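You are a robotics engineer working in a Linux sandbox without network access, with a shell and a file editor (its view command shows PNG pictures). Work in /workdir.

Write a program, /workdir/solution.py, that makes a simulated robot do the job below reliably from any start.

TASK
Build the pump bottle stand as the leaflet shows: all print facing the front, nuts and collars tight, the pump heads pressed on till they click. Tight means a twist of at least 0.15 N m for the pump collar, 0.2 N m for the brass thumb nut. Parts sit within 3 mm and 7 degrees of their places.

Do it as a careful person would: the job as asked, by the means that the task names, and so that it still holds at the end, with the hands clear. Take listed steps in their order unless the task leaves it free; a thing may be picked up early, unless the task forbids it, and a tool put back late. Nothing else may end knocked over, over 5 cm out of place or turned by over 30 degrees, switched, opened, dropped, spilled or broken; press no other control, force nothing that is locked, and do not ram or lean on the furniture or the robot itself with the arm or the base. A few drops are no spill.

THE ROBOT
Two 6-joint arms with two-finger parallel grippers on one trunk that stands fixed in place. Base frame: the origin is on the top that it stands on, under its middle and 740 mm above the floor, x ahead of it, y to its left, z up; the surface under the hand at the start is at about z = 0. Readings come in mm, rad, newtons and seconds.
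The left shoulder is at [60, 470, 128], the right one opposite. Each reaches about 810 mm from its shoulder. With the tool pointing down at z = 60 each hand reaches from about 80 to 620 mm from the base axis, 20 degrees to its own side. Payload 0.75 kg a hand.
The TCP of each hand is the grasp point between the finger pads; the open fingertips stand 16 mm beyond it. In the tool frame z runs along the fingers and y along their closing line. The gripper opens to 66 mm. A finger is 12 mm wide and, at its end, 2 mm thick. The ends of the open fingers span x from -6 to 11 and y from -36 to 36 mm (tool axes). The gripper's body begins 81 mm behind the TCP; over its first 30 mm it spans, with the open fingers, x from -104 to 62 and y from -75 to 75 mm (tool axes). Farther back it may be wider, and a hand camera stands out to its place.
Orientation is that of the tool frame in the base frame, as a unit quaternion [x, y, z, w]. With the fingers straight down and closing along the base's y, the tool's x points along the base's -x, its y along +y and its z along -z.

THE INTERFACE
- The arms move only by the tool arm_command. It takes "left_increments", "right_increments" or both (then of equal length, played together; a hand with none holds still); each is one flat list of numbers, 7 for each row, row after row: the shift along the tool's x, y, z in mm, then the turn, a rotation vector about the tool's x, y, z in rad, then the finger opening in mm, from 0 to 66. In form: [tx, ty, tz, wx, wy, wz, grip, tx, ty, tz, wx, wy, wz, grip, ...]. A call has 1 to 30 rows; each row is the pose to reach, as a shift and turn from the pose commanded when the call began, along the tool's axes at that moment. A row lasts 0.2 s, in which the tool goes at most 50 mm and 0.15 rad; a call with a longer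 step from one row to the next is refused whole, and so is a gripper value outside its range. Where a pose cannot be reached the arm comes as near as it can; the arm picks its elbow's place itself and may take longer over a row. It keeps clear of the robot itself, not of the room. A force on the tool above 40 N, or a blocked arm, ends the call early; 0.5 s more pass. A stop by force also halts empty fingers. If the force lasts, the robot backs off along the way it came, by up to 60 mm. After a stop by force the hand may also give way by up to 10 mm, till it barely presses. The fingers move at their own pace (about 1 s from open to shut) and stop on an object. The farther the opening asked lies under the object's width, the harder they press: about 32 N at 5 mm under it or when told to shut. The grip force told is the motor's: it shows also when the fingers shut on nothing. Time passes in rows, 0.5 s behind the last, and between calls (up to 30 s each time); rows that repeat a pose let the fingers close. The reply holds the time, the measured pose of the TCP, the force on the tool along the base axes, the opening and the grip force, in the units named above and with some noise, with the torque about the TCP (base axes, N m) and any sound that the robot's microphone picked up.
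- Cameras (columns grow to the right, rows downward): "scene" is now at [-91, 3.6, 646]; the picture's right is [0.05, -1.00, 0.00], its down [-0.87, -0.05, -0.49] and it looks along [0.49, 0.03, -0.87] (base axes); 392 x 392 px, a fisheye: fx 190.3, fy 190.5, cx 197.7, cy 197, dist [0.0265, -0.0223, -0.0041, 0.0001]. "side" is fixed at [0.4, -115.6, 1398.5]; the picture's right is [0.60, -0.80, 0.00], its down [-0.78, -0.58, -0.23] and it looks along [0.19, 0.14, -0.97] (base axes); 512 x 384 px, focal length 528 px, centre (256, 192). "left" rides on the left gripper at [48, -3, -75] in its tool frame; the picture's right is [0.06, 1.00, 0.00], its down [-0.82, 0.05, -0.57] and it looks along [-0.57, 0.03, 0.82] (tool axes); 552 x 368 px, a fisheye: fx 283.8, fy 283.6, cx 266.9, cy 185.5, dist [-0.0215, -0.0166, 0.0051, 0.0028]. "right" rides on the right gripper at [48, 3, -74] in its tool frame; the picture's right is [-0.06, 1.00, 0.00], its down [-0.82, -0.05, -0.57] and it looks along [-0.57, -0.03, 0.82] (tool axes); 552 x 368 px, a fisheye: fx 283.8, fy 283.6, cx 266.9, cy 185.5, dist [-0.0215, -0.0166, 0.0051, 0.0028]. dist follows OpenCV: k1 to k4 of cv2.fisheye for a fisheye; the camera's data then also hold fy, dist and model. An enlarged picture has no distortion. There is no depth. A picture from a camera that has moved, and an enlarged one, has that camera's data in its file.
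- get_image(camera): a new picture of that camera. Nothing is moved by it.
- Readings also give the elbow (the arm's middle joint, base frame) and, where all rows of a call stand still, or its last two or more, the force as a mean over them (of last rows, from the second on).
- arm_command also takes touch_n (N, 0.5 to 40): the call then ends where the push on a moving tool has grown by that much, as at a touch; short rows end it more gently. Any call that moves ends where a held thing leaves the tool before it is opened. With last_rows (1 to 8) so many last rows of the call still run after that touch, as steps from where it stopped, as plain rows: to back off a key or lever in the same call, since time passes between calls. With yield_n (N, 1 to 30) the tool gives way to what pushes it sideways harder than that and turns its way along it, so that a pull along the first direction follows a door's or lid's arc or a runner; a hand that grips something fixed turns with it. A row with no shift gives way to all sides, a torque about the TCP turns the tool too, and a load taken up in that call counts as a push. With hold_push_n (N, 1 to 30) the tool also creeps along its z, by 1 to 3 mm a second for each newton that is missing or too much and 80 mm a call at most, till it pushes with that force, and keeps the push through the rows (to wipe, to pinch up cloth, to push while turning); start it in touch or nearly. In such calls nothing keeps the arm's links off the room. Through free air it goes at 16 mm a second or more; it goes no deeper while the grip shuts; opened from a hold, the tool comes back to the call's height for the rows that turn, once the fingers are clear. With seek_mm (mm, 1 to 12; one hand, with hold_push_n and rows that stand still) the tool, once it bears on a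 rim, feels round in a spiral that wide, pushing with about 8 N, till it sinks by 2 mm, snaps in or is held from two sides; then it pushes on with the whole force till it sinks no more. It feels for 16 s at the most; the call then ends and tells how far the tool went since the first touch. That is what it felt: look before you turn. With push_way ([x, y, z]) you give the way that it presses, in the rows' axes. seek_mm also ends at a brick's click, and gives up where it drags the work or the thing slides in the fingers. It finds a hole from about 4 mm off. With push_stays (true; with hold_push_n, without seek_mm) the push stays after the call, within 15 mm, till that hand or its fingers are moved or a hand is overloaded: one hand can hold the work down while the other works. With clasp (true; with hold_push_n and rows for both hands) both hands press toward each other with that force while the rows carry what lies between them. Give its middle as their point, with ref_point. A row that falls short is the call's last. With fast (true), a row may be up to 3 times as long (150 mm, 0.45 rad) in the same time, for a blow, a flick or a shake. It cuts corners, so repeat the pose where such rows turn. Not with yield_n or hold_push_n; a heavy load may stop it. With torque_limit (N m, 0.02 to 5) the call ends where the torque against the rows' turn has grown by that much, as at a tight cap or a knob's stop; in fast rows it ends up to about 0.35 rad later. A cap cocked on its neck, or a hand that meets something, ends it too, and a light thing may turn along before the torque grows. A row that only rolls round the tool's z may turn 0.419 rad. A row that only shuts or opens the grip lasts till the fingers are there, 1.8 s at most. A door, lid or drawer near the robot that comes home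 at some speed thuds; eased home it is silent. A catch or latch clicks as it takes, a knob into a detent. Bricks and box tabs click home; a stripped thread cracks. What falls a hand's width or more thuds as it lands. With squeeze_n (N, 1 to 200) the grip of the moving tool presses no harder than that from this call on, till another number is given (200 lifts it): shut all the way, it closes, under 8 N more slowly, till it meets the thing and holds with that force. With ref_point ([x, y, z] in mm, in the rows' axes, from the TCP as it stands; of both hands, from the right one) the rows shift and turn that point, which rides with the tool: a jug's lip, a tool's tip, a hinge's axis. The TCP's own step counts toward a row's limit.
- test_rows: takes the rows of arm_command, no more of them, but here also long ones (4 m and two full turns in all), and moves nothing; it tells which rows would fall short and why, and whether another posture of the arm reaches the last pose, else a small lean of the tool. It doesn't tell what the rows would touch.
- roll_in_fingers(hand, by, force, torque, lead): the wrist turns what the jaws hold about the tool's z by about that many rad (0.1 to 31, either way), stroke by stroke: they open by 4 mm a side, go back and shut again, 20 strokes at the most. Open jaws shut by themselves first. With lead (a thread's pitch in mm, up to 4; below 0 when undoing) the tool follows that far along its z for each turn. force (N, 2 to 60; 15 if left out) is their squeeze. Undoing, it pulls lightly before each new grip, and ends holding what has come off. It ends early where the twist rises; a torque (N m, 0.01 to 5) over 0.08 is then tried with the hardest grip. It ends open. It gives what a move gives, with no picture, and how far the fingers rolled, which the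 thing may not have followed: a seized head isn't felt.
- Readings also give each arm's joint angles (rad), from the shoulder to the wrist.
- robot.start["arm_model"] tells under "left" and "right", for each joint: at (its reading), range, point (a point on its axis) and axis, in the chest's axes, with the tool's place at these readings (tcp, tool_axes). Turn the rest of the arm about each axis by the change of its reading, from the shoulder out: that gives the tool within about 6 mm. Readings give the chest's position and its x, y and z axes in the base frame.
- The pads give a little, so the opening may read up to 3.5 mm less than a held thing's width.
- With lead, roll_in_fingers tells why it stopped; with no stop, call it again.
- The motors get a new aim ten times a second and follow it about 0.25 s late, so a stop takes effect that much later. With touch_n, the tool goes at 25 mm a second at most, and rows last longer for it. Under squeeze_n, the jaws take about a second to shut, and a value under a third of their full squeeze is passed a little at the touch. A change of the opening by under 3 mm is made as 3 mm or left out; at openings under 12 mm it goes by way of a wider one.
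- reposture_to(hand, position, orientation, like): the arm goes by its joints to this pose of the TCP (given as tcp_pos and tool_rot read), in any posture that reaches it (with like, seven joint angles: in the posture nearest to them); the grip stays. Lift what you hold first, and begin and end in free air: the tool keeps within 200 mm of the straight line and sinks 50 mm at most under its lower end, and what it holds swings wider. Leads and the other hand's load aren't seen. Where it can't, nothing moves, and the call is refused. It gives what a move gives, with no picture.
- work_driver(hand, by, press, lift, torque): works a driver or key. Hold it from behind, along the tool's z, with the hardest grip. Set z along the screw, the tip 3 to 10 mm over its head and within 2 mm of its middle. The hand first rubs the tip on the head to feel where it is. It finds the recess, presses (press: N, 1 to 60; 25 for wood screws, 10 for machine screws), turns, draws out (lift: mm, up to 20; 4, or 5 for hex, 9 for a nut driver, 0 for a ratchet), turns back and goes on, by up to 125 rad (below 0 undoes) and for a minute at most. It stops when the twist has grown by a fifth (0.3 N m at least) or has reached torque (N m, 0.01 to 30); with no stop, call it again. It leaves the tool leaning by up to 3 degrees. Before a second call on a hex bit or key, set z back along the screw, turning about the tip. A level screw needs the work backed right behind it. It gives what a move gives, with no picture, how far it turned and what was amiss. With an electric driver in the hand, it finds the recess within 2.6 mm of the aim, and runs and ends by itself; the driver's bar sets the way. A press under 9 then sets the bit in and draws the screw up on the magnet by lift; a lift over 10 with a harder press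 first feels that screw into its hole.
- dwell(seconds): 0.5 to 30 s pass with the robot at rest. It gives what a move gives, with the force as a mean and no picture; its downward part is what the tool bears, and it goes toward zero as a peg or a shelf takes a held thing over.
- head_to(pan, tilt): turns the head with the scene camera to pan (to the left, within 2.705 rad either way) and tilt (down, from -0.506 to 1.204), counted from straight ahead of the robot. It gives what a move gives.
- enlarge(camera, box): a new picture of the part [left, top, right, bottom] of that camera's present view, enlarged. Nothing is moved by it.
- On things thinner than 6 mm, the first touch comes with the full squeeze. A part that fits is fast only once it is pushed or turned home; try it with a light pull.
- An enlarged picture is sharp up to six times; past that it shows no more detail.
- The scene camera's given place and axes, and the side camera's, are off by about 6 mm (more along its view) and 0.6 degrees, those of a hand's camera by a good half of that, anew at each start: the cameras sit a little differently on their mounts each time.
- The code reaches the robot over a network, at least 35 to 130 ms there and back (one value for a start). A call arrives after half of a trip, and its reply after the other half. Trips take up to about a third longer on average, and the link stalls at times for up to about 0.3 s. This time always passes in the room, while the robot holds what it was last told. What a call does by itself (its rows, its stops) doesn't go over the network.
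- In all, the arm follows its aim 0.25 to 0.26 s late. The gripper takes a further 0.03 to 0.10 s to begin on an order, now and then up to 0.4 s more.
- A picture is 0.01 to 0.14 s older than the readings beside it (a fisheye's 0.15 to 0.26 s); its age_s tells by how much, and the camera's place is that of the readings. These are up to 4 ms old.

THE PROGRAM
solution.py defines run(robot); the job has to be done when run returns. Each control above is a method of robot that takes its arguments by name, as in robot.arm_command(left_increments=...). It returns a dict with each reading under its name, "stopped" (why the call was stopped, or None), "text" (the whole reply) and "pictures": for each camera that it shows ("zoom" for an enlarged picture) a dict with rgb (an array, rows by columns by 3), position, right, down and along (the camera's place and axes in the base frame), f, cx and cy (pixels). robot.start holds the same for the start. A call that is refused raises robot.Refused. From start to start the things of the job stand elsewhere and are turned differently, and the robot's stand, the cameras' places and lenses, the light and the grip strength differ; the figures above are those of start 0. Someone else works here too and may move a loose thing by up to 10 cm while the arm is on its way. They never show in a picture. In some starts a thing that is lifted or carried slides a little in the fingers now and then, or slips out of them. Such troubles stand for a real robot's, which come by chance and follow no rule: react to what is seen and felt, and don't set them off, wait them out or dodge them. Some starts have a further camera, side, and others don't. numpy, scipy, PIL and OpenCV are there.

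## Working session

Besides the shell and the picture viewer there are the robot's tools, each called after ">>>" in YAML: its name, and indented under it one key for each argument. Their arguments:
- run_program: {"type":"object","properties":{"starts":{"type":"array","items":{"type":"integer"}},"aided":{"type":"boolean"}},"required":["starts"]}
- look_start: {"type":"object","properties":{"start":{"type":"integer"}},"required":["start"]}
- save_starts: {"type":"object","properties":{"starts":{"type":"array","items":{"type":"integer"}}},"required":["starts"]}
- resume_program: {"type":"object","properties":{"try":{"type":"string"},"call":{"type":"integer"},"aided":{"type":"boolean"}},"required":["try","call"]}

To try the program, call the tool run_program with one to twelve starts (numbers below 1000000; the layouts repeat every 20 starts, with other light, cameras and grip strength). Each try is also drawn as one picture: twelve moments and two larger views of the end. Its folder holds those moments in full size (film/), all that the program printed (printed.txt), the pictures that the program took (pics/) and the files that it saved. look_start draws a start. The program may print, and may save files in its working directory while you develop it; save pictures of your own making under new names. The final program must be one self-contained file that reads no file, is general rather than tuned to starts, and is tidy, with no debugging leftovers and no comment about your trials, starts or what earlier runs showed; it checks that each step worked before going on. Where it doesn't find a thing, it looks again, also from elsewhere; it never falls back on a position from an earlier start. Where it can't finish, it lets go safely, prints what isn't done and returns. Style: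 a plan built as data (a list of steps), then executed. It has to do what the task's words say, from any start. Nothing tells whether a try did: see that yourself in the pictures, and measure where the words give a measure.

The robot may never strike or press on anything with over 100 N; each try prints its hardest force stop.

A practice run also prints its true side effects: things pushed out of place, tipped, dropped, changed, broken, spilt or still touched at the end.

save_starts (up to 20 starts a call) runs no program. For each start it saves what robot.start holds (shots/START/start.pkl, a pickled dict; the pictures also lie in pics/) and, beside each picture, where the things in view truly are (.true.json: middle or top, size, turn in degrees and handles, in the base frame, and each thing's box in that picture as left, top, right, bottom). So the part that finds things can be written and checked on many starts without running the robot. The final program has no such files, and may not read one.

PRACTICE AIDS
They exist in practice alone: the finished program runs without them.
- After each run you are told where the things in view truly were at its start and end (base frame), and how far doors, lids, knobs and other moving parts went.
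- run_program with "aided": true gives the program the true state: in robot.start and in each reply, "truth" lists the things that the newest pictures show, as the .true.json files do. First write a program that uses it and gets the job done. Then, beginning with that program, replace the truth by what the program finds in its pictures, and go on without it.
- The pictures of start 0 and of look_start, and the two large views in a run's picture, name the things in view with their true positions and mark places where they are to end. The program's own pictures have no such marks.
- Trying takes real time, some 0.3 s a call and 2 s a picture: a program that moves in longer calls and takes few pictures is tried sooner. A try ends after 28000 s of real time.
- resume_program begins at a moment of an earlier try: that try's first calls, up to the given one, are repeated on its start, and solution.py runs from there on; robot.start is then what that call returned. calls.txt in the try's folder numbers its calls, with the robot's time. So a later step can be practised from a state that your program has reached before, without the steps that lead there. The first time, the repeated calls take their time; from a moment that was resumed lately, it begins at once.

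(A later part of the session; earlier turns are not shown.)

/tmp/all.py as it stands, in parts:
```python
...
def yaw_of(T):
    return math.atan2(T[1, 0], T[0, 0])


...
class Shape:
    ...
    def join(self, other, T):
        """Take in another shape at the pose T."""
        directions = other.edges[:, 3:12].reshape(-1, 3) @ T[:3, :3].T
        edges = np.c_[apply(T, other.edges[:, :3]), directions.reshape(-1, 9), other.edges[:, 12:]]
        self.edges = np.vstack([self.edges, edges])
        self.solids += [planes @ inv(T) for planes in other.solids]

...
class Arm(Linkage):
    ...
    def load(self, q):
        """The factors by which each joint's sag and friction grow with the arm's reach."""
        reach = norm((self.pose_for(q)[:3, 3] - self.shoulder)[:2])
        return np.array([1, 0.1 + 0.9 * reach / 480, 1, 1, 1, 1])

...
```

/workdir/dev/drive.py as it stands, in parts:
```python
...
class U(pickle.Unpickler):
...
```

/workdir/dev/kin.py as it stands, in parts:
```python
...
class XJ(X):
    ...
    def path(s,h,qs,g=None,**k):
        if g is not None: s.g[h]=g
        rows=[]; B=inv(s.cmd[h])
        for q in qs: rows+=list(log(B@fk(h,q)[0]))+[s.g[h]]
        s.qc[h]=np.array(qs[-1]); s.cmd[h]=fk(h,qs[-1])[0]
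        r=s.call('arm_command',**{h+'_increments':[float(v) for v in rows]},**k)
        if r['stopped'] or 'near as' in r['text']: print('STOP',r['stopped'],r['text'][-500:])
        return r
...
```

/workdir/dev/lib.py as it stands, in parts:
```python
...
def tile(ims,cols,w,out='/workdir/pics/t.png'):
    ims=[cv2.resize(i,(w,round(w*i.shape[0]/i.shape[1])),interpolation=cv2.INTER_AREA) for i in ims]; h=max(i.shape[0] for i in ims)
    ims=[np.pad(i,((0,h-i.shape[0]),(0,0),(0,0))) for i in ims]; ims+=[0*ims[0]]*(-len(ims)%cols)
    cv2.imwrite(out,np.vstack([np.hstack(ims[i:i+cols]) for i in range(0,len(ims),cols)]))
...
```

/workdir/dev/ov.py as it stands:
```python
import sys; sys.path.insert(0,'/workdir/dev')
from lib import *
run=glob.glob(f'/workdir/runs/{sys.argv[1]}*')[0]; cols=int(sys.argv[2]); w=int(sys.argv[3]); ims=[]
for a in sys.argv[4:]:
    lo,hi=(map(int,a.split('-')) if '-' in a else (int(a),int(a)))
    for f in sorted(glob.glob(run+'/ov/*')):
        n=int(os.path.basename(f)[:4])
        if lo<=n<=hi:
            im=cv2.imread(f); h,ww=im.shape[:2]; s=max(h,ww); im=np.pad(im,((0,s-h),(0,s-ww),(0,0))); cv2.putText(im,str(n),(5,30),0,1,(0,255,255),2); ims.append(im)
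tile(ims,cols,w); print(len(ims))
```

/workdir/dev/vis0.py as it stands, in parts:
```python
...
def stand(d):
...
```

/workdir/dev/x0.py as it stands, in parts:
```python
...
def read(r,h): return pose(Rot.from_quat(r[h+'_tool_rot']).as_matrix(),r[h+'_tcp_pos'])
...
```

```bash
cd /workdir; python3 dev/ov.py 050_start218 4 450 289-292 302-303; grep -h 'sink' runs/050_start218/log.txt | tail -24; for f in runs/047*/log.txt runs/050*/log.txt; do echo -n "${f:5:13} "; sed -n '/^== 7/,/^== 8/p' $f | grep 'sink' | head -4 | sed 's/.*sink//' | tr -d '\n'; echo; done
```

```text
11
   [300] sink False [-0.76  2.62 19.52] [ 2.1 -2.5 13.2]
   [308] sink False [-0.31  1.14 19.42] [ 4.4 -9.9 17.4]
   [315] sink False [ 0.02  0.58 19.74] [-0.9  1.1 10.9]
   [330] sink False [-0.33 -0.62 18.96] [ 1.7 -3.5 15.3]
   [348] sink False [-0.04  1.59 19.48] [ 2.9 -9.  17.9]
   [358] sink False [-0.44  2.75 19.91] [  4.9 -14.2  19.1]
   [365] sink False [-0.25  0.05 19.8 ] [ 1.6 -3.2 14.9]
   [375] sink False [-1.04  1.04 19.51] [ 1.4 -2.9 14.8]
   [389] sink False [-0.79  0.61 19.74] [-1.7  5.3  8.7]
   [399] sink False [-0.3   1.25 19.62] [ 2.5 -6.9 17.2]
   [414] sink False [-0.75  1.24  2.92] [-4.8 11.8  4.8]
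   [421] sink False [-0.28  3.4  19.68] [ 3.5 -6.8 15.2]
   [437] sink False [-0.56  1.91  4.01] [ 1.5 -6.9 12. ]
   [446] sink False [-0.33  2.84 20.17] [-1.1 -0.7 13.9]
   [460] sink False [0.25 1.73 4.03] [ 2.5 -4.1 11.3]
   [474] sink False [0.25 2.54 4.33] [ 0.8 -6.4 15.3]
   [494] sink False [0.23 1.68 4.1 ] [-2.   2.  11.4]
   [508] sink False [-0.49  2.04  4.67] [-1.1 -0.6 11.4]
   [522] sink False [-0.65  1.57  5.  ] [-1.1  3.2 11.7]
   [542] sink False [-0.12  1.38  5.24] [-5.7 14.7  5.6]
   [560] sink False [-0.54  1.59  5.37] [-1.1  1.3 10.1]
   [570] sink False [-1.06  3.07 19.36] [  1.8 -10.8  15.8]
   [580] sink False [-1.51  2.97 18.99] [ 1.1 -1.  10.4]
   [597] sink False [-1.22  2.17 19.64] [-0.1  3.5  6.7]
047_start200/  True [0.01 0.32 1.84] [ 1.9 -3.4  7. ]
047_start201/  True [-0.99  1.43  1.15] [  3.5 -11.1  18.3]
047_start202/  True [0.43 0.37 2.81] [ 1.4 -3.3  4.5]
047_start203/  True [0.37 1.21 0.22] [  4.6 -11.   15. ]
047_start204/ 
047_start205/  True [0.6  0.44 2.24] [ 1.8 -3.9  5.2]
047_start206/  True [0.38 0.91 1.78] [  4.7 -11.3  15.6] True [0.82 0.38 0.69] [ 1.9 -3.  10.9]
047_start207/  True [1.1  0.7  0.35] [ 3.6 -7.9 12.3]
047_start208/ 
047_start209/  True [ 0.29  0.87 -0.04] [  4.  -12.4  15.9]
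050_start210/  True [0.79 0.18 1.6 ] [ 2.6 -5.7 14. ]
050_start211/  True [ 0.73  0.14 -0.39] [ 0.8 -2.5  5. ]
050_start212/  True [-0.03  0.93 -0.5 ] [ 2.5 -9.2 12.4]
050_start213/  True [-1.19  1.09  0.3 ] [  4.9 -11.6  13.7]
050_start214/  True [ 0.14 -0.08  0.77] [ 2.6 -6.6  4.8]
050_start215/  True [-0.47  0.74  0.08] [ 4.1 -9.9 16.7]
050_start216/  True [-0.72  0.73 -0.61] [  5.  -14.   18.6]
050_start217/  False [-1.29  1.24 18.95] [ 1.6 -4.8 14. ] False [-1.72  1.52 12.36] [-1.6  7.7  7.2] True [-0.41  0.08  2.44] [ 0.7 -4.9 14. ]
050_start218/  False [-0.76  2.62 19.52] [ 2.1 -2.5 13.2] False [-0.31  1.14 19.42] [ 4.4 -9.9 17.4] False [ 0.02  0.58 19.74] [-0.9  1.1 10.9] False [-0.33 -0.62 18.96] [ 1.7 -3.5 15.3]
050_start219/  True [ 0.29  1.34 -0.45] [  5.1 -12.8  18.2]
050_start224/  False [-0.59  0.73 17.61] [-0.5  1.6  8.6] False [-1.26  0.69 21.33] [-0.3 -0.6 14.6] False [-1.82  2.14 21.7 ] [-1.1  3.3 11.6] False [-0.24  2.21 21.68] [-2.8  7.4  8.5]
050_start228/  True [0.99 0.18 0.66] [ 3.8 -9.8 16.3]
```

View /workdir/pics/t.png

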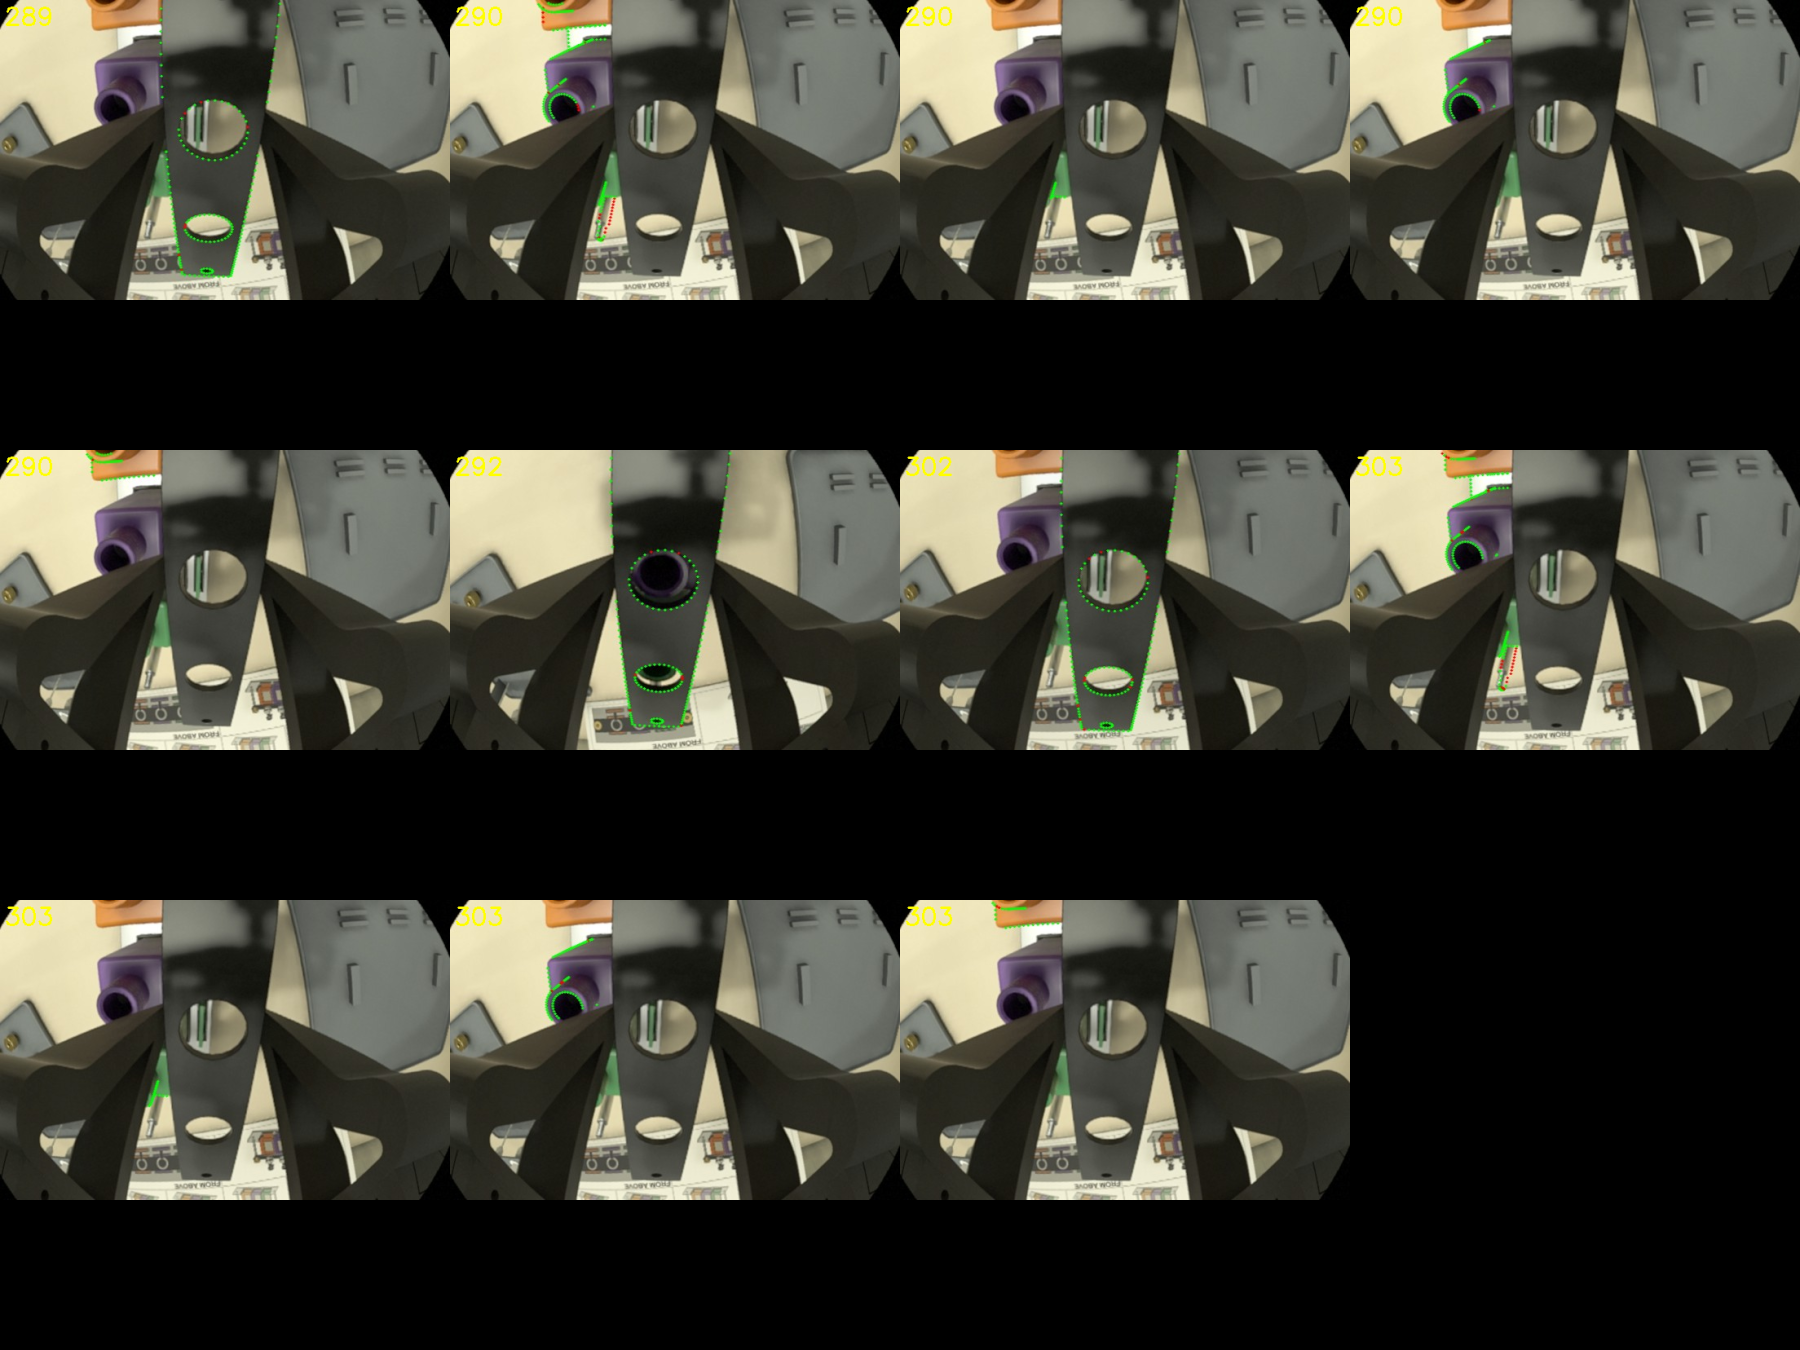

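```bash
cd /workdir; sed -n '287,302p' runs/050_start218/calls.txt | cut -c1-150; ls runs/050_start218/pics | grep png | sed -n '100,130p' | tr '\n' ' '
```

```text
287 652.9 s arm_command
288 657.3 s arm_command
289 657.3 s get_image
290 657.6 s get_image
291 661.3 s arm_command
292 661.4 s get_image
293 661.6 s get_image
294 662.4 s arm_command
295 663.2 s arm_command
296 664.1 s arm_command
297 664.9 s arm_command
298 665.6 s arm_command
299 666.4 s arm_command
300 672.8 s arm_command
301 675.6 s arm_command
302 675.6 s get_image
324_left.png 327_left.png 328_left.png 330_left.png 331_left.png 341_left.png 342_left.png 344_left.png 345_left.png 349_left.png 350_left.png 352_left.png 353_left.png 357_left.png 358_left.png 360_left.png 361_left.png 375_zoom.png 376_left.png 379_left.png 380_left.png 382_left.png 383_left.png 391_left.png 392_left.png 394_left.png 395_left.png 401_left.png 402_left.png 404_left.png 405_left.png 
```

```bash
cd /workdir; ls runs/050_start218/pics | grep png | sed -n '84,100p' | tr '\n' ' '; cat > dev/q.py <<'E'
import sys; sys.path.insert(0,'/workdir/dev')
from lib import *
ims=[]
for r in ['218','217','224','210','212','219']:
    run=glob.glob(f'runs/050_start{r}')[0]
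    fs=sorted(glob.glob(run+'/pics/*_left.png'))
    import re
    log=open(run+'/log.txt').read(); n=int(re.search(r'== 7 .* call (\d+)',log).group(1))
    b=pickle
    # find the first 5 full left pictures after the bottles
    print(r,n,[os.path.basename(f)[:3] for f in fs][:60])
E
python3 dev/q.py
```

```text
266_zoom.png 269_zoom.png 270_zoom.png 276_zoom.png 281_zoom.png 283_zoom.png 292_zoom.png 295_zoom.png 296_zoom.png 299_zoom.png 300_zoom.png 302_zoom.png 303_zoom.png 314_zoom.png 318_left.png 320_left.png 324_left.png 218 276 ['000', '063', '064', '067', '069', '071', '096', '106', '318', '320', '324', '327', '328', '330', '331', '341', '342', '344', '345', '349', '350', '352', '353', '357', '358', '360', '361', '376', '379', '380', '382', '383', '391', '392', '394', '395', '401', '402', '404', '405', '409', '410', '412', '413', '423', '425', '426', '428', '429', '434', '435', '437', '438', '444', '445', '447', '448', '460', '461', '463']
217 249 ['000', '010', '011', '013', '016', '018', '022', '048', '056', '076', '089', '109', '120', '291', '293', '304', '307', '310', '311', '318', '321', '322', '332', '335', '342', '350', '354', '356', '374', '377', '379', '389', '393', '395', '411', '414', '416', '429', '432', '434']
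224 286 ['000', '011', '012', '014', '017', '022', '330', '332', '343', '346', '349', '350', '356', '359', '369', '373', '377', '380', '390', '392', '395', '402', '405', '419', '422', '434']
210 221 ['000', '011', '012', '015', '017', '020', '024', '049', '059', '261', '263', '268', '272', '275', '276', '288']
212 277 ['000', '011', '012', '014', '019', '023', '048', '059', '090', '098', '117', '127', '322', '324', '329', '332', '335', '336', '343']
219 271 ['000', '010', '011', '018', '072', '081', '100', '109', '313', '315', '322', '325', '328', '329', '336']
```

```bash
cd /workdir; cat > dev/q.py <<'E'
import sys; sys.path.insert(0,'/workdir/dev')
from lib import *
ims=[]
for r,ns in [('218',[331,345,353,361]),('217',[311,322,335,332]),('224',[350,359,380,395]),('210',[276]),('212',[336]),('219',[329])]:
    for n in ns:
        f=f'runs/050_start{r}/pics/{n}_left.png'
        im=cv2.imread(f)[90:350,180:350]; im=(255*(im/255.)**.55).astype(np.uint8); im=cv2.resize(im,None,fx=2,fy=2,interpolation=cv2.INTER_CUBIC); cv2.putText(im,f'{r}/{n}',(5,30),0,1,(0,255,255),2); ims.append(im)
tile(ims,5,340)
E
python3 dev/q.py
```

```text
(no output)
```

View /workdir/pics/t.png

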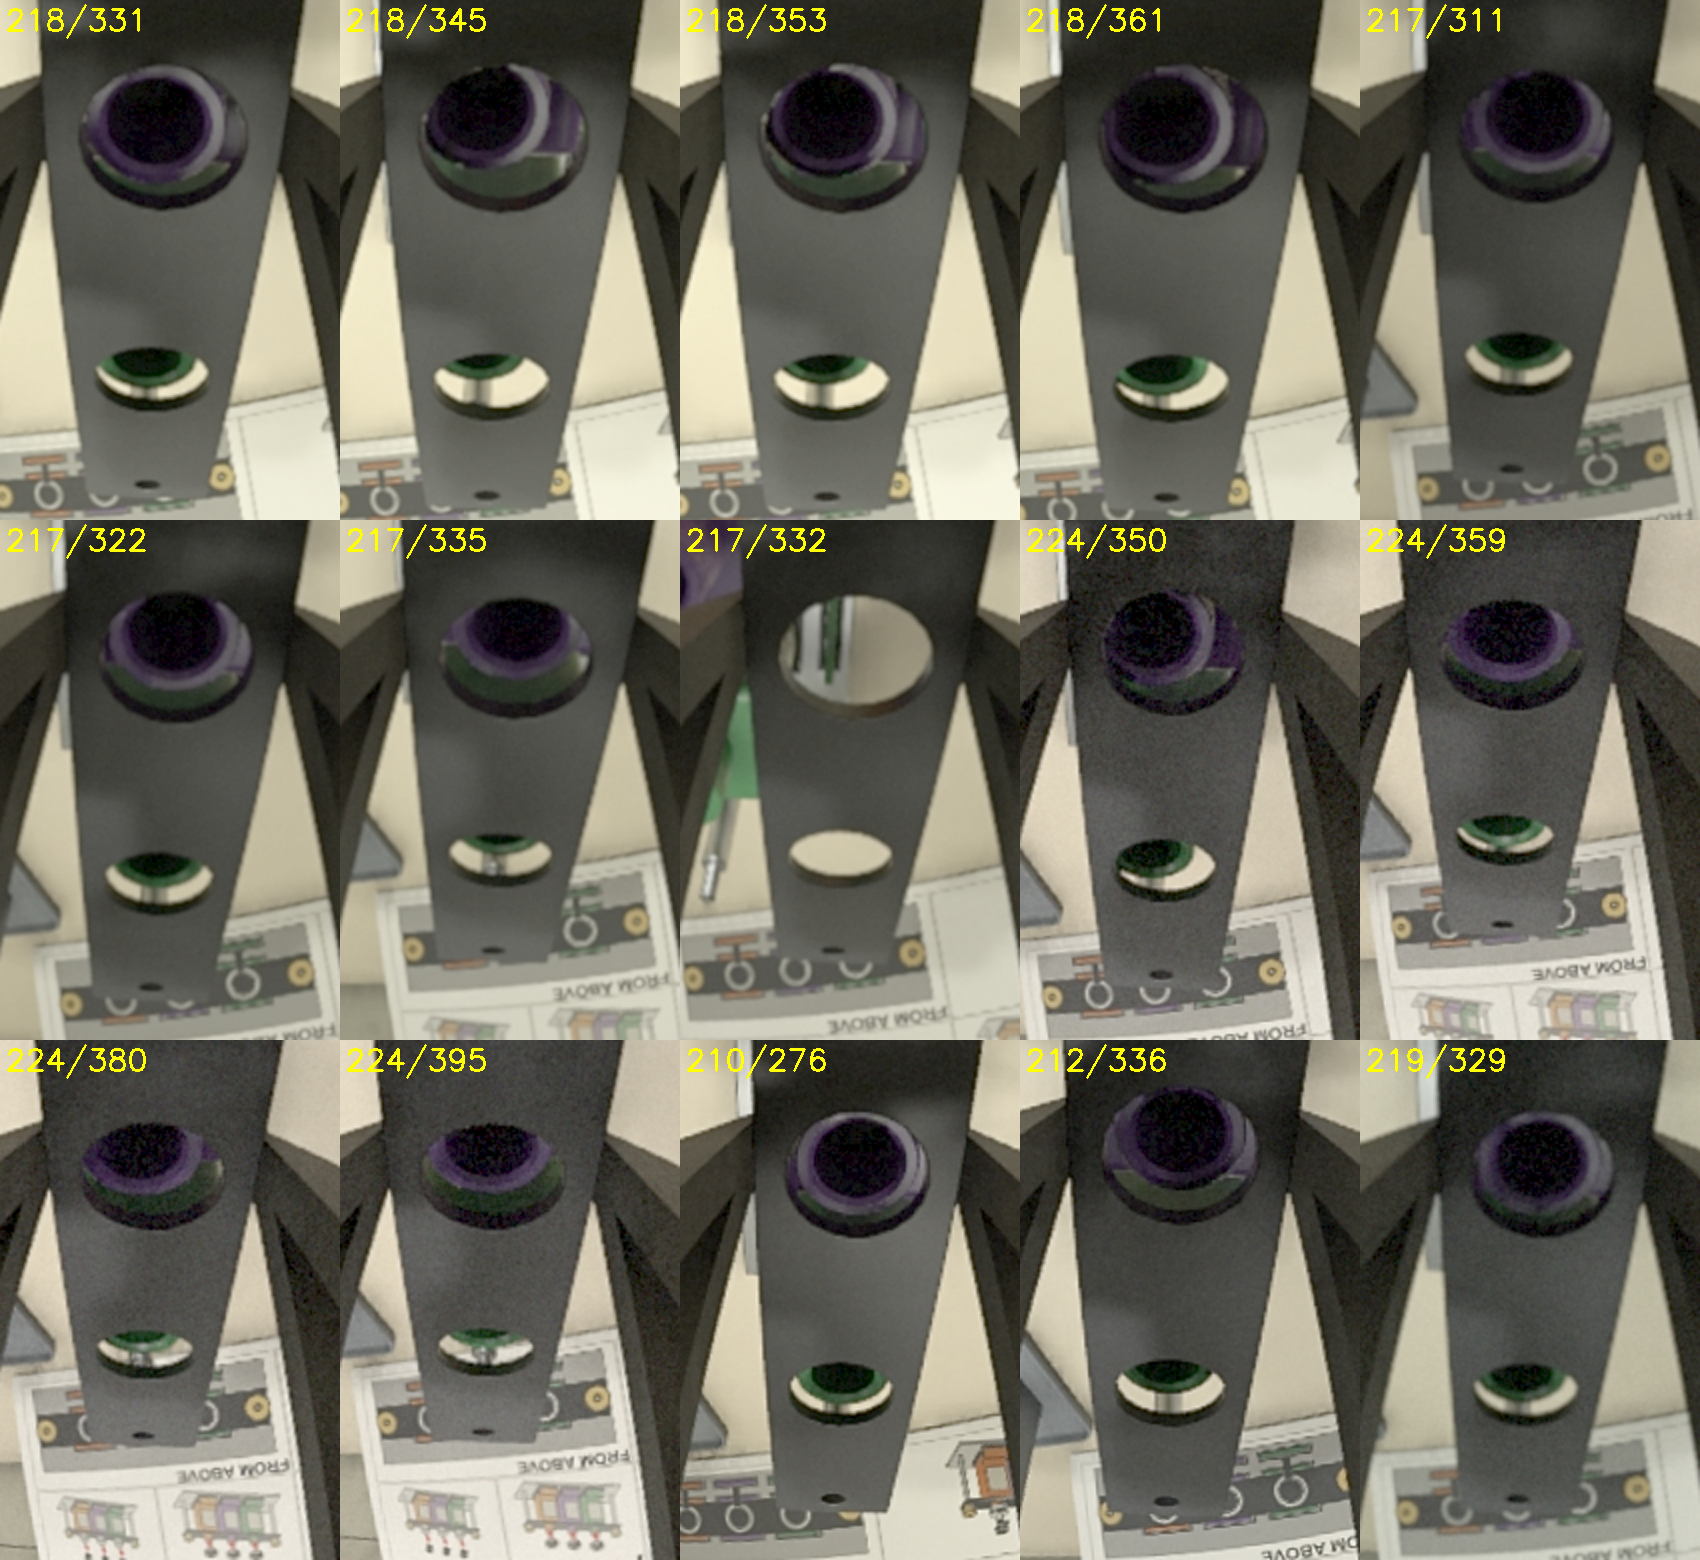

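```bash
cd /workdir; cat > dev/q.py <<'E'
import sys; sys.path.insert(0,'/workdir/dev')
from lib import *
ims=[]
for r,n in [('218',290),('218',303),('218',339),('217',269),('217',279)]:
    f=sorted(glob.glob(f'runs/050_start{r}/ov/{n:04d}*'))[0]
    im=cv2.imread(f); print(im.shape); im=im[0:330,80:260]; ims.append(cv2.resize(im,None,fx=2,fy=2,interpolation=cv2.INTER_CUBIC))
tile(ims,5,360)
E
python3 dev/q.py; sed -n '/^== 7/,/^== 8/p' runs/050_start224/log.txt | grep -v 'bottle:' | cut -c1-170 | head -50
```

```text
(368, 552, 3)
(368, 552, 3)
(368, 552, 3)
(552, 552, 3)
(552, 552, 3)
== 7 locking bar call 286 t=575 real 1043 cpu 107
   [290] see locking bar: ok 0.96 s1.9 d=[-0.3  2.3 -1.1] [ 0.2 -0.   0. ]
   [292] see locking bar: ok 0.94 s0.8 d=[-0.1  0.3  0.1] [ 0.  -0.1 -0.1]
   [292] settle True 2 calls miss [ 2.  -2.8 -0.3] -> [0.1 0.1 3.5] 0.4deg strain 6.2
   [295] settle True 4 calls miss [ 2.1 -0.8 -0.2] -> [ 1.3 -0.2  1.5] 0.4deg strain 7.9
   [300] grip 0 -> 37.0 force 23.7
   [302] see locking bar (held): ok 0.97 s0.4 d=[-0.2  0.1  0.3] [ 0.1 -0.2  0.1]
   [305] see locking bar (held): ok 0.85/0.89/0.88/0.88 s3.1 d=[ 0.4  0.1 -1.1] [-0.  -0.5  0.3]
   [306] see stand: ok 0.89 s2.9 d=[-0.2  1.3  1.5] [ 0.4 -0.   0.2]
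   [308] see locking bar (held): ok 0.89 s1.6 d=[-0.1 -0.1 -0.7] [-0.1  0.2 -0.1]
   [309] settle True 2 calls miss [-0.6 -2.1  2.3] -> [-0.1  0.2  0.6] 0.2deg strain 2.7
   [312] sink False [-0.59  0.73 17.61] [-0.5  1.6  8.6]
   [314] see locking bar (held): ok 0.43/0.53/0.90 s0.9 d=[ 0.2 -0.1  0.2] [-0.  -9.7 -0.1]
   [315] see stand: ok 0.93 s2.3 d=[ 0.9  0.4 -1.2] [ 0.  -0.2 -0.1]
   [317] see locking bar (held): ok 0.88/0.86/0.86/0.86 s0.5 d=[0.2 0.  0.1] [-0. -0.  0.]
   [318] settle True 6 calls miss [-0.1  1.1  0.9] -> [-0.4  0.2 -0.9] 0.1deg strain 3.7
   [325] sink False [-1.26  0.69 21.33] [-0.3 -0.6 14.6]
   [327] see locking bar (held): ok 0.88/0.91/0.91/0.91 s1.6 d=[-0.3  0.   0.1] [ 0.2 -0.7 -0.1]
   [328] see stand: ok 0.93 s2.5 d=[-0.7  1.3 -0.4] [ 0.1  0.1 -0.3]
   [330] see locking bar (held): ok 0.88/0.91/0.91/0.92 s1.3 d=[0.5 0.  0.2] [ 0.2  0.  -0. ]
   [331] settle True 0 calls miss [-0.1 -0.4  0.2] -> [-0.1 -0.4  0.2] 0.4deg strain 2.0
   [332] sink False [-1.82  2.14 21.7 ] [-1.1  3.3 11.6]
   [334] see locking bar (held): ok 0.90 s2.1 d=[0.3 0.  0.2] [ 0.1 -1.1  0. ]
   [335] see stand: ok 0.95 s1.3 d=[-0.3  0.6  0.1] [ 0.1  0.  -0.2]
   [337] see locking bar (held): ok 0.88 s0.3 d=[0.1 0.  0.1] [ 0.  -0.1  0. ]
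   [338] settle True 1 calls miss [-0.6 -0.7 -1. ] -> [ 0.7 -0.3  1.2] 0.4deg strain 3.1
   [340] sink False [-0.24  2.21 21.68] [-2.8  7.4  8.5]
locking bar: the locking bar does not go in
!! recover [340] [('left', 37.0, 'locking bar'), ('right', 43.8, None)] locking bar [242.0, 10.0, 132.0] y-20.0 t2
   [346] see locking bar (held): ok 0.89 s2.1 d=[-0.6  0.  -0.1] [ 0.1 -0.8 -0. ]
   [346] recovered [251.8  602.36 265.17] left | locking bar [244.0, 605.0, 268.0] y0.0 t13 | bottle stand [241.0, 11.0, 62.0] y160.0 t0
   [348] see locking bar (held): ok 0.95 s1.1 d=[ 0.5 -0.   0.1] [ 0.  0. -0.]
   [349] see stand: ok 0.95 s1.4 d=[-0.6  0.8 -0.1] [ 0.1  0.1 -0.3]
   [351] see locking bar (held): ok 0.90 s0.7 d=[-0.2  0.  -0.1] [ 0.2 -0.1  0. ]
   [352] settle True 3 calls miss [-0.4  0.9 -0.8] -> [-0.3 -0.6  0.7] 0.1deg strain 1.7
   [356] sink False [ 0.13  2.74 21.46] [  2.8 -10.6  16.7]
   [358] see locking bar (held): ok 0.91 s2.0 d=[ 0.4 -0.   0.1] [ 0.2 -0.9  0.1]
   [359] see stand: ok 0.93 s1.0 d=[-0.   0.5  0.1] [ 0.1  0.  -0.2]
   [361] see locking bar (held): ok 0.87/0.87/0.87/0.88 s0.6 d=[-0.2  0.  -0. ] [ 0.  -0.1 -0. ]
   [362] settle True 5 calls miss [ 0.  -1.5 -0.2] -> [ 0.2 -0.1  1.1] 0.1deg strain 3.8
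   [372] sink False [1.23 1.   3.12] [-3.2  4.8  9.6]
   [374] see locking bar (held): ok 0.54/0.59/0.87/0.86 s0.6 d=[ 0.4 -0.  -0.3] [ 0.3 -5.1 -0. ]
   [375] see stand: ok 0.96 s1.4 d=[ 0.1  0.9 -0.3] [ 0.  -0.  -0.1]
   [377] see locking bar (held): ok 0.92 s1.0 d=[-0.4  0.  -0.1] [-0.  -0.1  0. ]
   [378] settle True 1 calls miss [-0.8 -0.6  1.6] -> [-0.5 -0.4  2.1] 0.4deg strain 3.6
   [386] sink False [-0.5   1.42  3.65] [-2.9  3.2 11.5]
   [388] see locking bar (held): ok 0.37/0.91 s3.7 d=[ 0.7 -0.2 -7.3] [-0.  -0.1  0.2]
   [389] see stand: ok 0.96 s1.4 d=[-0.3  0.4  0.5] [ 0.1  0.1 -0.1]
   [391] see locking bar (held): ok 0.91 s2.0 d=[-0.8 -0.1 -0.2] [-0.3 -0.   0. ]
   [392] settle True 0 calls miss [ 0.2  0.4 -0.4] -> [ 0.2  0.4 -0.4] 0.4deg strain 1.5
```

View /workdir/pics/t.png

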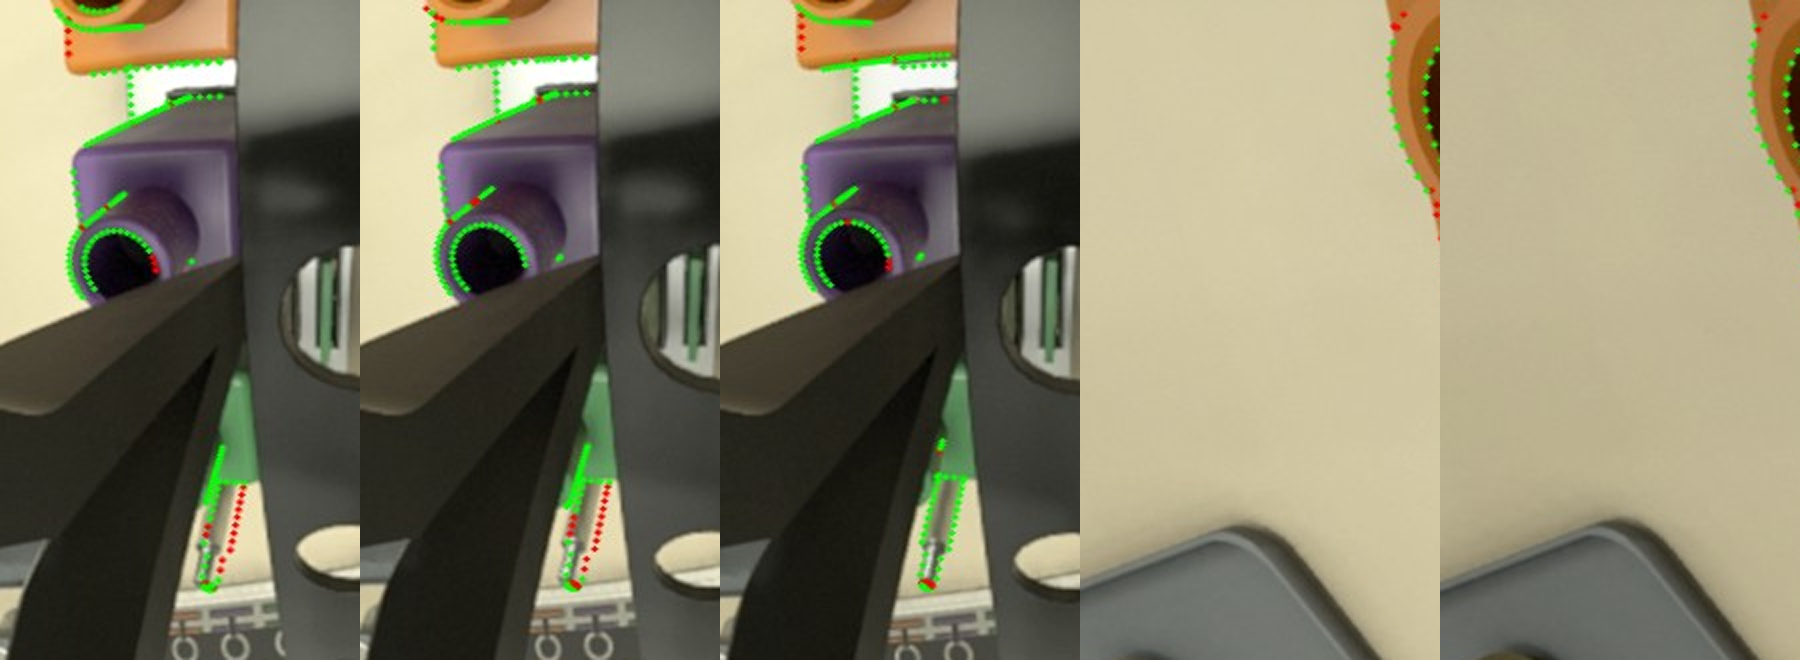

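```bash
cd /workdir; cat > dev/q.py <<'E'
import sys; sys.path.insert(0,'/workdir/dev')
from drive import *
import re
for run in sorted(glob.glob('runs/050*')):
    log=open(run+'/log.txt').read(); out=[]
    for i in (2,4,5,6,7,8,9,10):
        if not os.path.exists(f'{run}/ck/{i}.pkl'): continue
        b,n=U(open(f'{run}/ck/{i}.pkl','rb')).load()
        m=re.findall(r'bottle stand \[.*?\] y([-\d.]+)',log.split(f'== {i} ')[0])
        out.append(f'{i}:{yaw_of(b.stand.T)/DEG:.1f}/{m[-1][:3] if m else None}')
    print(run[-3:],' '.join(out))
E
python3 dev/q.py
```

```text
Traceback (most recent call last):
  File "/workdir/dev/q.py", line 8, in <module>
    b,n=U(open(f'{run}/ck/{i}.pkl','rb')).load()
        ~~~~~~~~~~~~~~~~~~~~~~~~~~~~~~~~~~~~~~^^
AttributeError: Can't get attribute 'Refused' on <module '__main__' from '/workdir/dev/q.py'>
```

```bash
cd /workdir; sed -i 's/^import re/import re\nclass Refused(Exception): pass/' dev/q.py; python3 dev/q.py
```

```text
210 2:160.5/161 4:160.2/161 5:160.2/161 6:160.2/161 7:160.3/161 8:160.3/161 9:157.3/157 10:157.4/158
211 2:159.8/160 4:159.7/160 5:159.7/160 6:159.5/160 7:159.7/160 8:159.9/160 9:157.0/156 10:159.7/160
212 2:160.0/160 4:160.0/160 5:159.7/160 6:159.8/160 7:159.9/160 8:159.9/160 9:157.6/157 10:159.8/160
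213 2:160.0/160 4:159.9/160 5:159.6/160 6:159.6/160 7:160.0/160 8:159.7/160 9:157.6/157 10:159.5/160
214 2:157.9/158 4:157.9/158 5:158.1/158 6:158.1/158 7:158.2/158 8:158.1/158 9:157.1/156 10:158.6/158
215 2:159.8/160 4:159.8/160 5:159.7/160 6:159.6/160 7:159.6/160 8:159.9/160 9:158.4/158 10:159.8/160
216 2:159.2/159 4:159.2/159 5:159.2/159 6:159.1/159 7:159.3/159 8:159.4/159 9:157.0/157
217 2:159.4/159 4:159.4/159 5:159.1/159 6:159.1/159 7:159.4/159
218 2:159.7/159 4:159.8/159 5:159.9/159 6:159.7/159 7:160.4/159
219 2:162.0/163 4:161.9/163 5:161.8/163 6:161.8/163 7:161.8/163 8:162.0/163 9:159.7/160 10:161.1/162
224 2:159.1/160 4:159.2/160 5:159.3/160 6:159.4/160 7:159.5/160 8:159.1/160 9:156.0/156
228 2:160.2/161 4:160.0/161 5:160.0/161 6:159.9/161 7:160.1/161 8:160.2/161 9:158.9/159 10:161.1/161
```

```bash
cd /workdir; cat > dev/q.py <<'E'
import sys; sys.path.insert(0,'/workdir/dev')
from lib import *
import re
ims=[]
for r,n in [('217',301),('217',308),('217',312),('212',None),('210',None),('213',None)]:
    if n is None: n=int(re.search(r'\[(\d+)\] CONFIRM locking bar',open(f'runs/050_start{r}/log.txt').read()).group(1))
    f=sorted(glob.glob(f'runs/050_start{r}/ov/{n:04d}*'))[-1]
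    im=cv2.imread(f); ims.append(im)
tile(ims,3,640)
E
python3 dev/q.py; grep -h -B1 'CONFIRM locking' runs/050*/log.txt | cut -c1-110 | grep -v '^--'
```

```text
   [250] see locking bar: ok 0.83/0.83 s2.0 d=[ 0.9  0.8 -2.5] [0.4 0.3 0. ]
   [250] CONFIRM locking bar True [ 0.9  0.8 -0.9] tilt 0.5 yaw 0.0 | locking bar [244.0, 11.0, 111.0] y-19.0 
   [253] see locking bar: ok 0.91 s2.0 d=[-0.8 -1.3  0.3] [-0.1 -0.8 -0.4]
   [253] CONFIRM locking bar True [-0.7 -1.2  0.3] tilt 0.8 yaw -0.4 | locking bar [244.0, 12.0, 111.0] y-20.0
   [301] see locking bar: ok 0.79/0.91 s1.2 d=[-1.9  0.1  2.6] [-0.6 -2.2 -0.2]
   [301] CONFIRM locking bar True [-1.9  0.1  2.6] tilt 2.3 yaw -0.2 | locking bar [246.0, 13.0, 111.0] y-20.0
   [332] see locking bar: ok 0.80/0.81 s2.6 d=[-0.5  1.9 -0.6] [-0.6 -0.1  0.4]
   [332] CONFIRM locking bar True [-0.5  1.8 -0.3] tilt 0.6 yaw 0.4 | locking bar [242.0, 6.0, 111.0] y-20.0 t
   [294] see locking bar: ok 0.93 s0.7 d=[-0.1 -0.5 -0.6] [ 0.2 -0.4  0. ]
   [294] CONFIRM locking bar True [-0.1 -0.5  0.2] tilt 0.5 yaw 0.0 | locking bar [245.0, 12.0, 111.0] y-22.0 
   [292] see locking bar: ok 0.82/0.83 s0.8 d=[-0.4 -0.1 -0.4] [-0.8  0.2 -0.2]
   [292] CONFIRM locking bar True [-0.3 -0.1 -0.3] tilt 0.9 yaw -0.2 | locking bar [234.0, 7.0, 111.0] y-20.0 
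   [291] see locking bar: ok 0.85/0.91 s0.4 d=[-0.   0.  -0.7] [-0.1 -0.2 -0.3]
   [291] CONFIRM locking bar True [-0.   0.  -0.7] tilt 0.3 yaw -0.3 | locking bar [242.0, 7.0, 111.0] y-21.0 
   [301] see locking bar: ok 0.77/0.79 s2.3 d=[1.3 0.  1.4] [-1.5 -1.8 -0.6]
   [301] CONFIRM locking bar False [1.2 0.  3.8] tilt 2.3 yaw -0.6 | locking bar [242.0, 7.0, 111.0] y-21.0 t0
   [297] see locking bar: ok 0.70/0.71 s1.3 d=[ 0.6  0.7 -0.3] [-0.7 -0.3 -0.3]
   [297] CONFIRM locking bar True [ 0.5  0.7 -0.3] tilt 0.8 yaw -0.3 | locking bar [246.0, 17.0, 111.0] y-17.0
   [398] see locking bar: ok 0.92 s1.3 d=[ 0.3  0.6 -2.2] [-0.5  0.1  0.2]
   [398] CONFIRM locking bar True [ 0.3  0.5 -0.5] tilt 0.5 yaw 0.2 | locking bar [241.0, 12.0, 111.0] y-20.0 
   [257] see locking bar: ok 0.83/0.84 s2.3 d=[ 1.6 -0.7  0.1] [-0.8 -0.5 -0.4]
   [257] CONFIRM locking bar True [ 1.5 -0.7  0.7] tilt 1.0 yaw -0.4 | locking bar [239.0, 7.0, 111.0] y-19.0 
```

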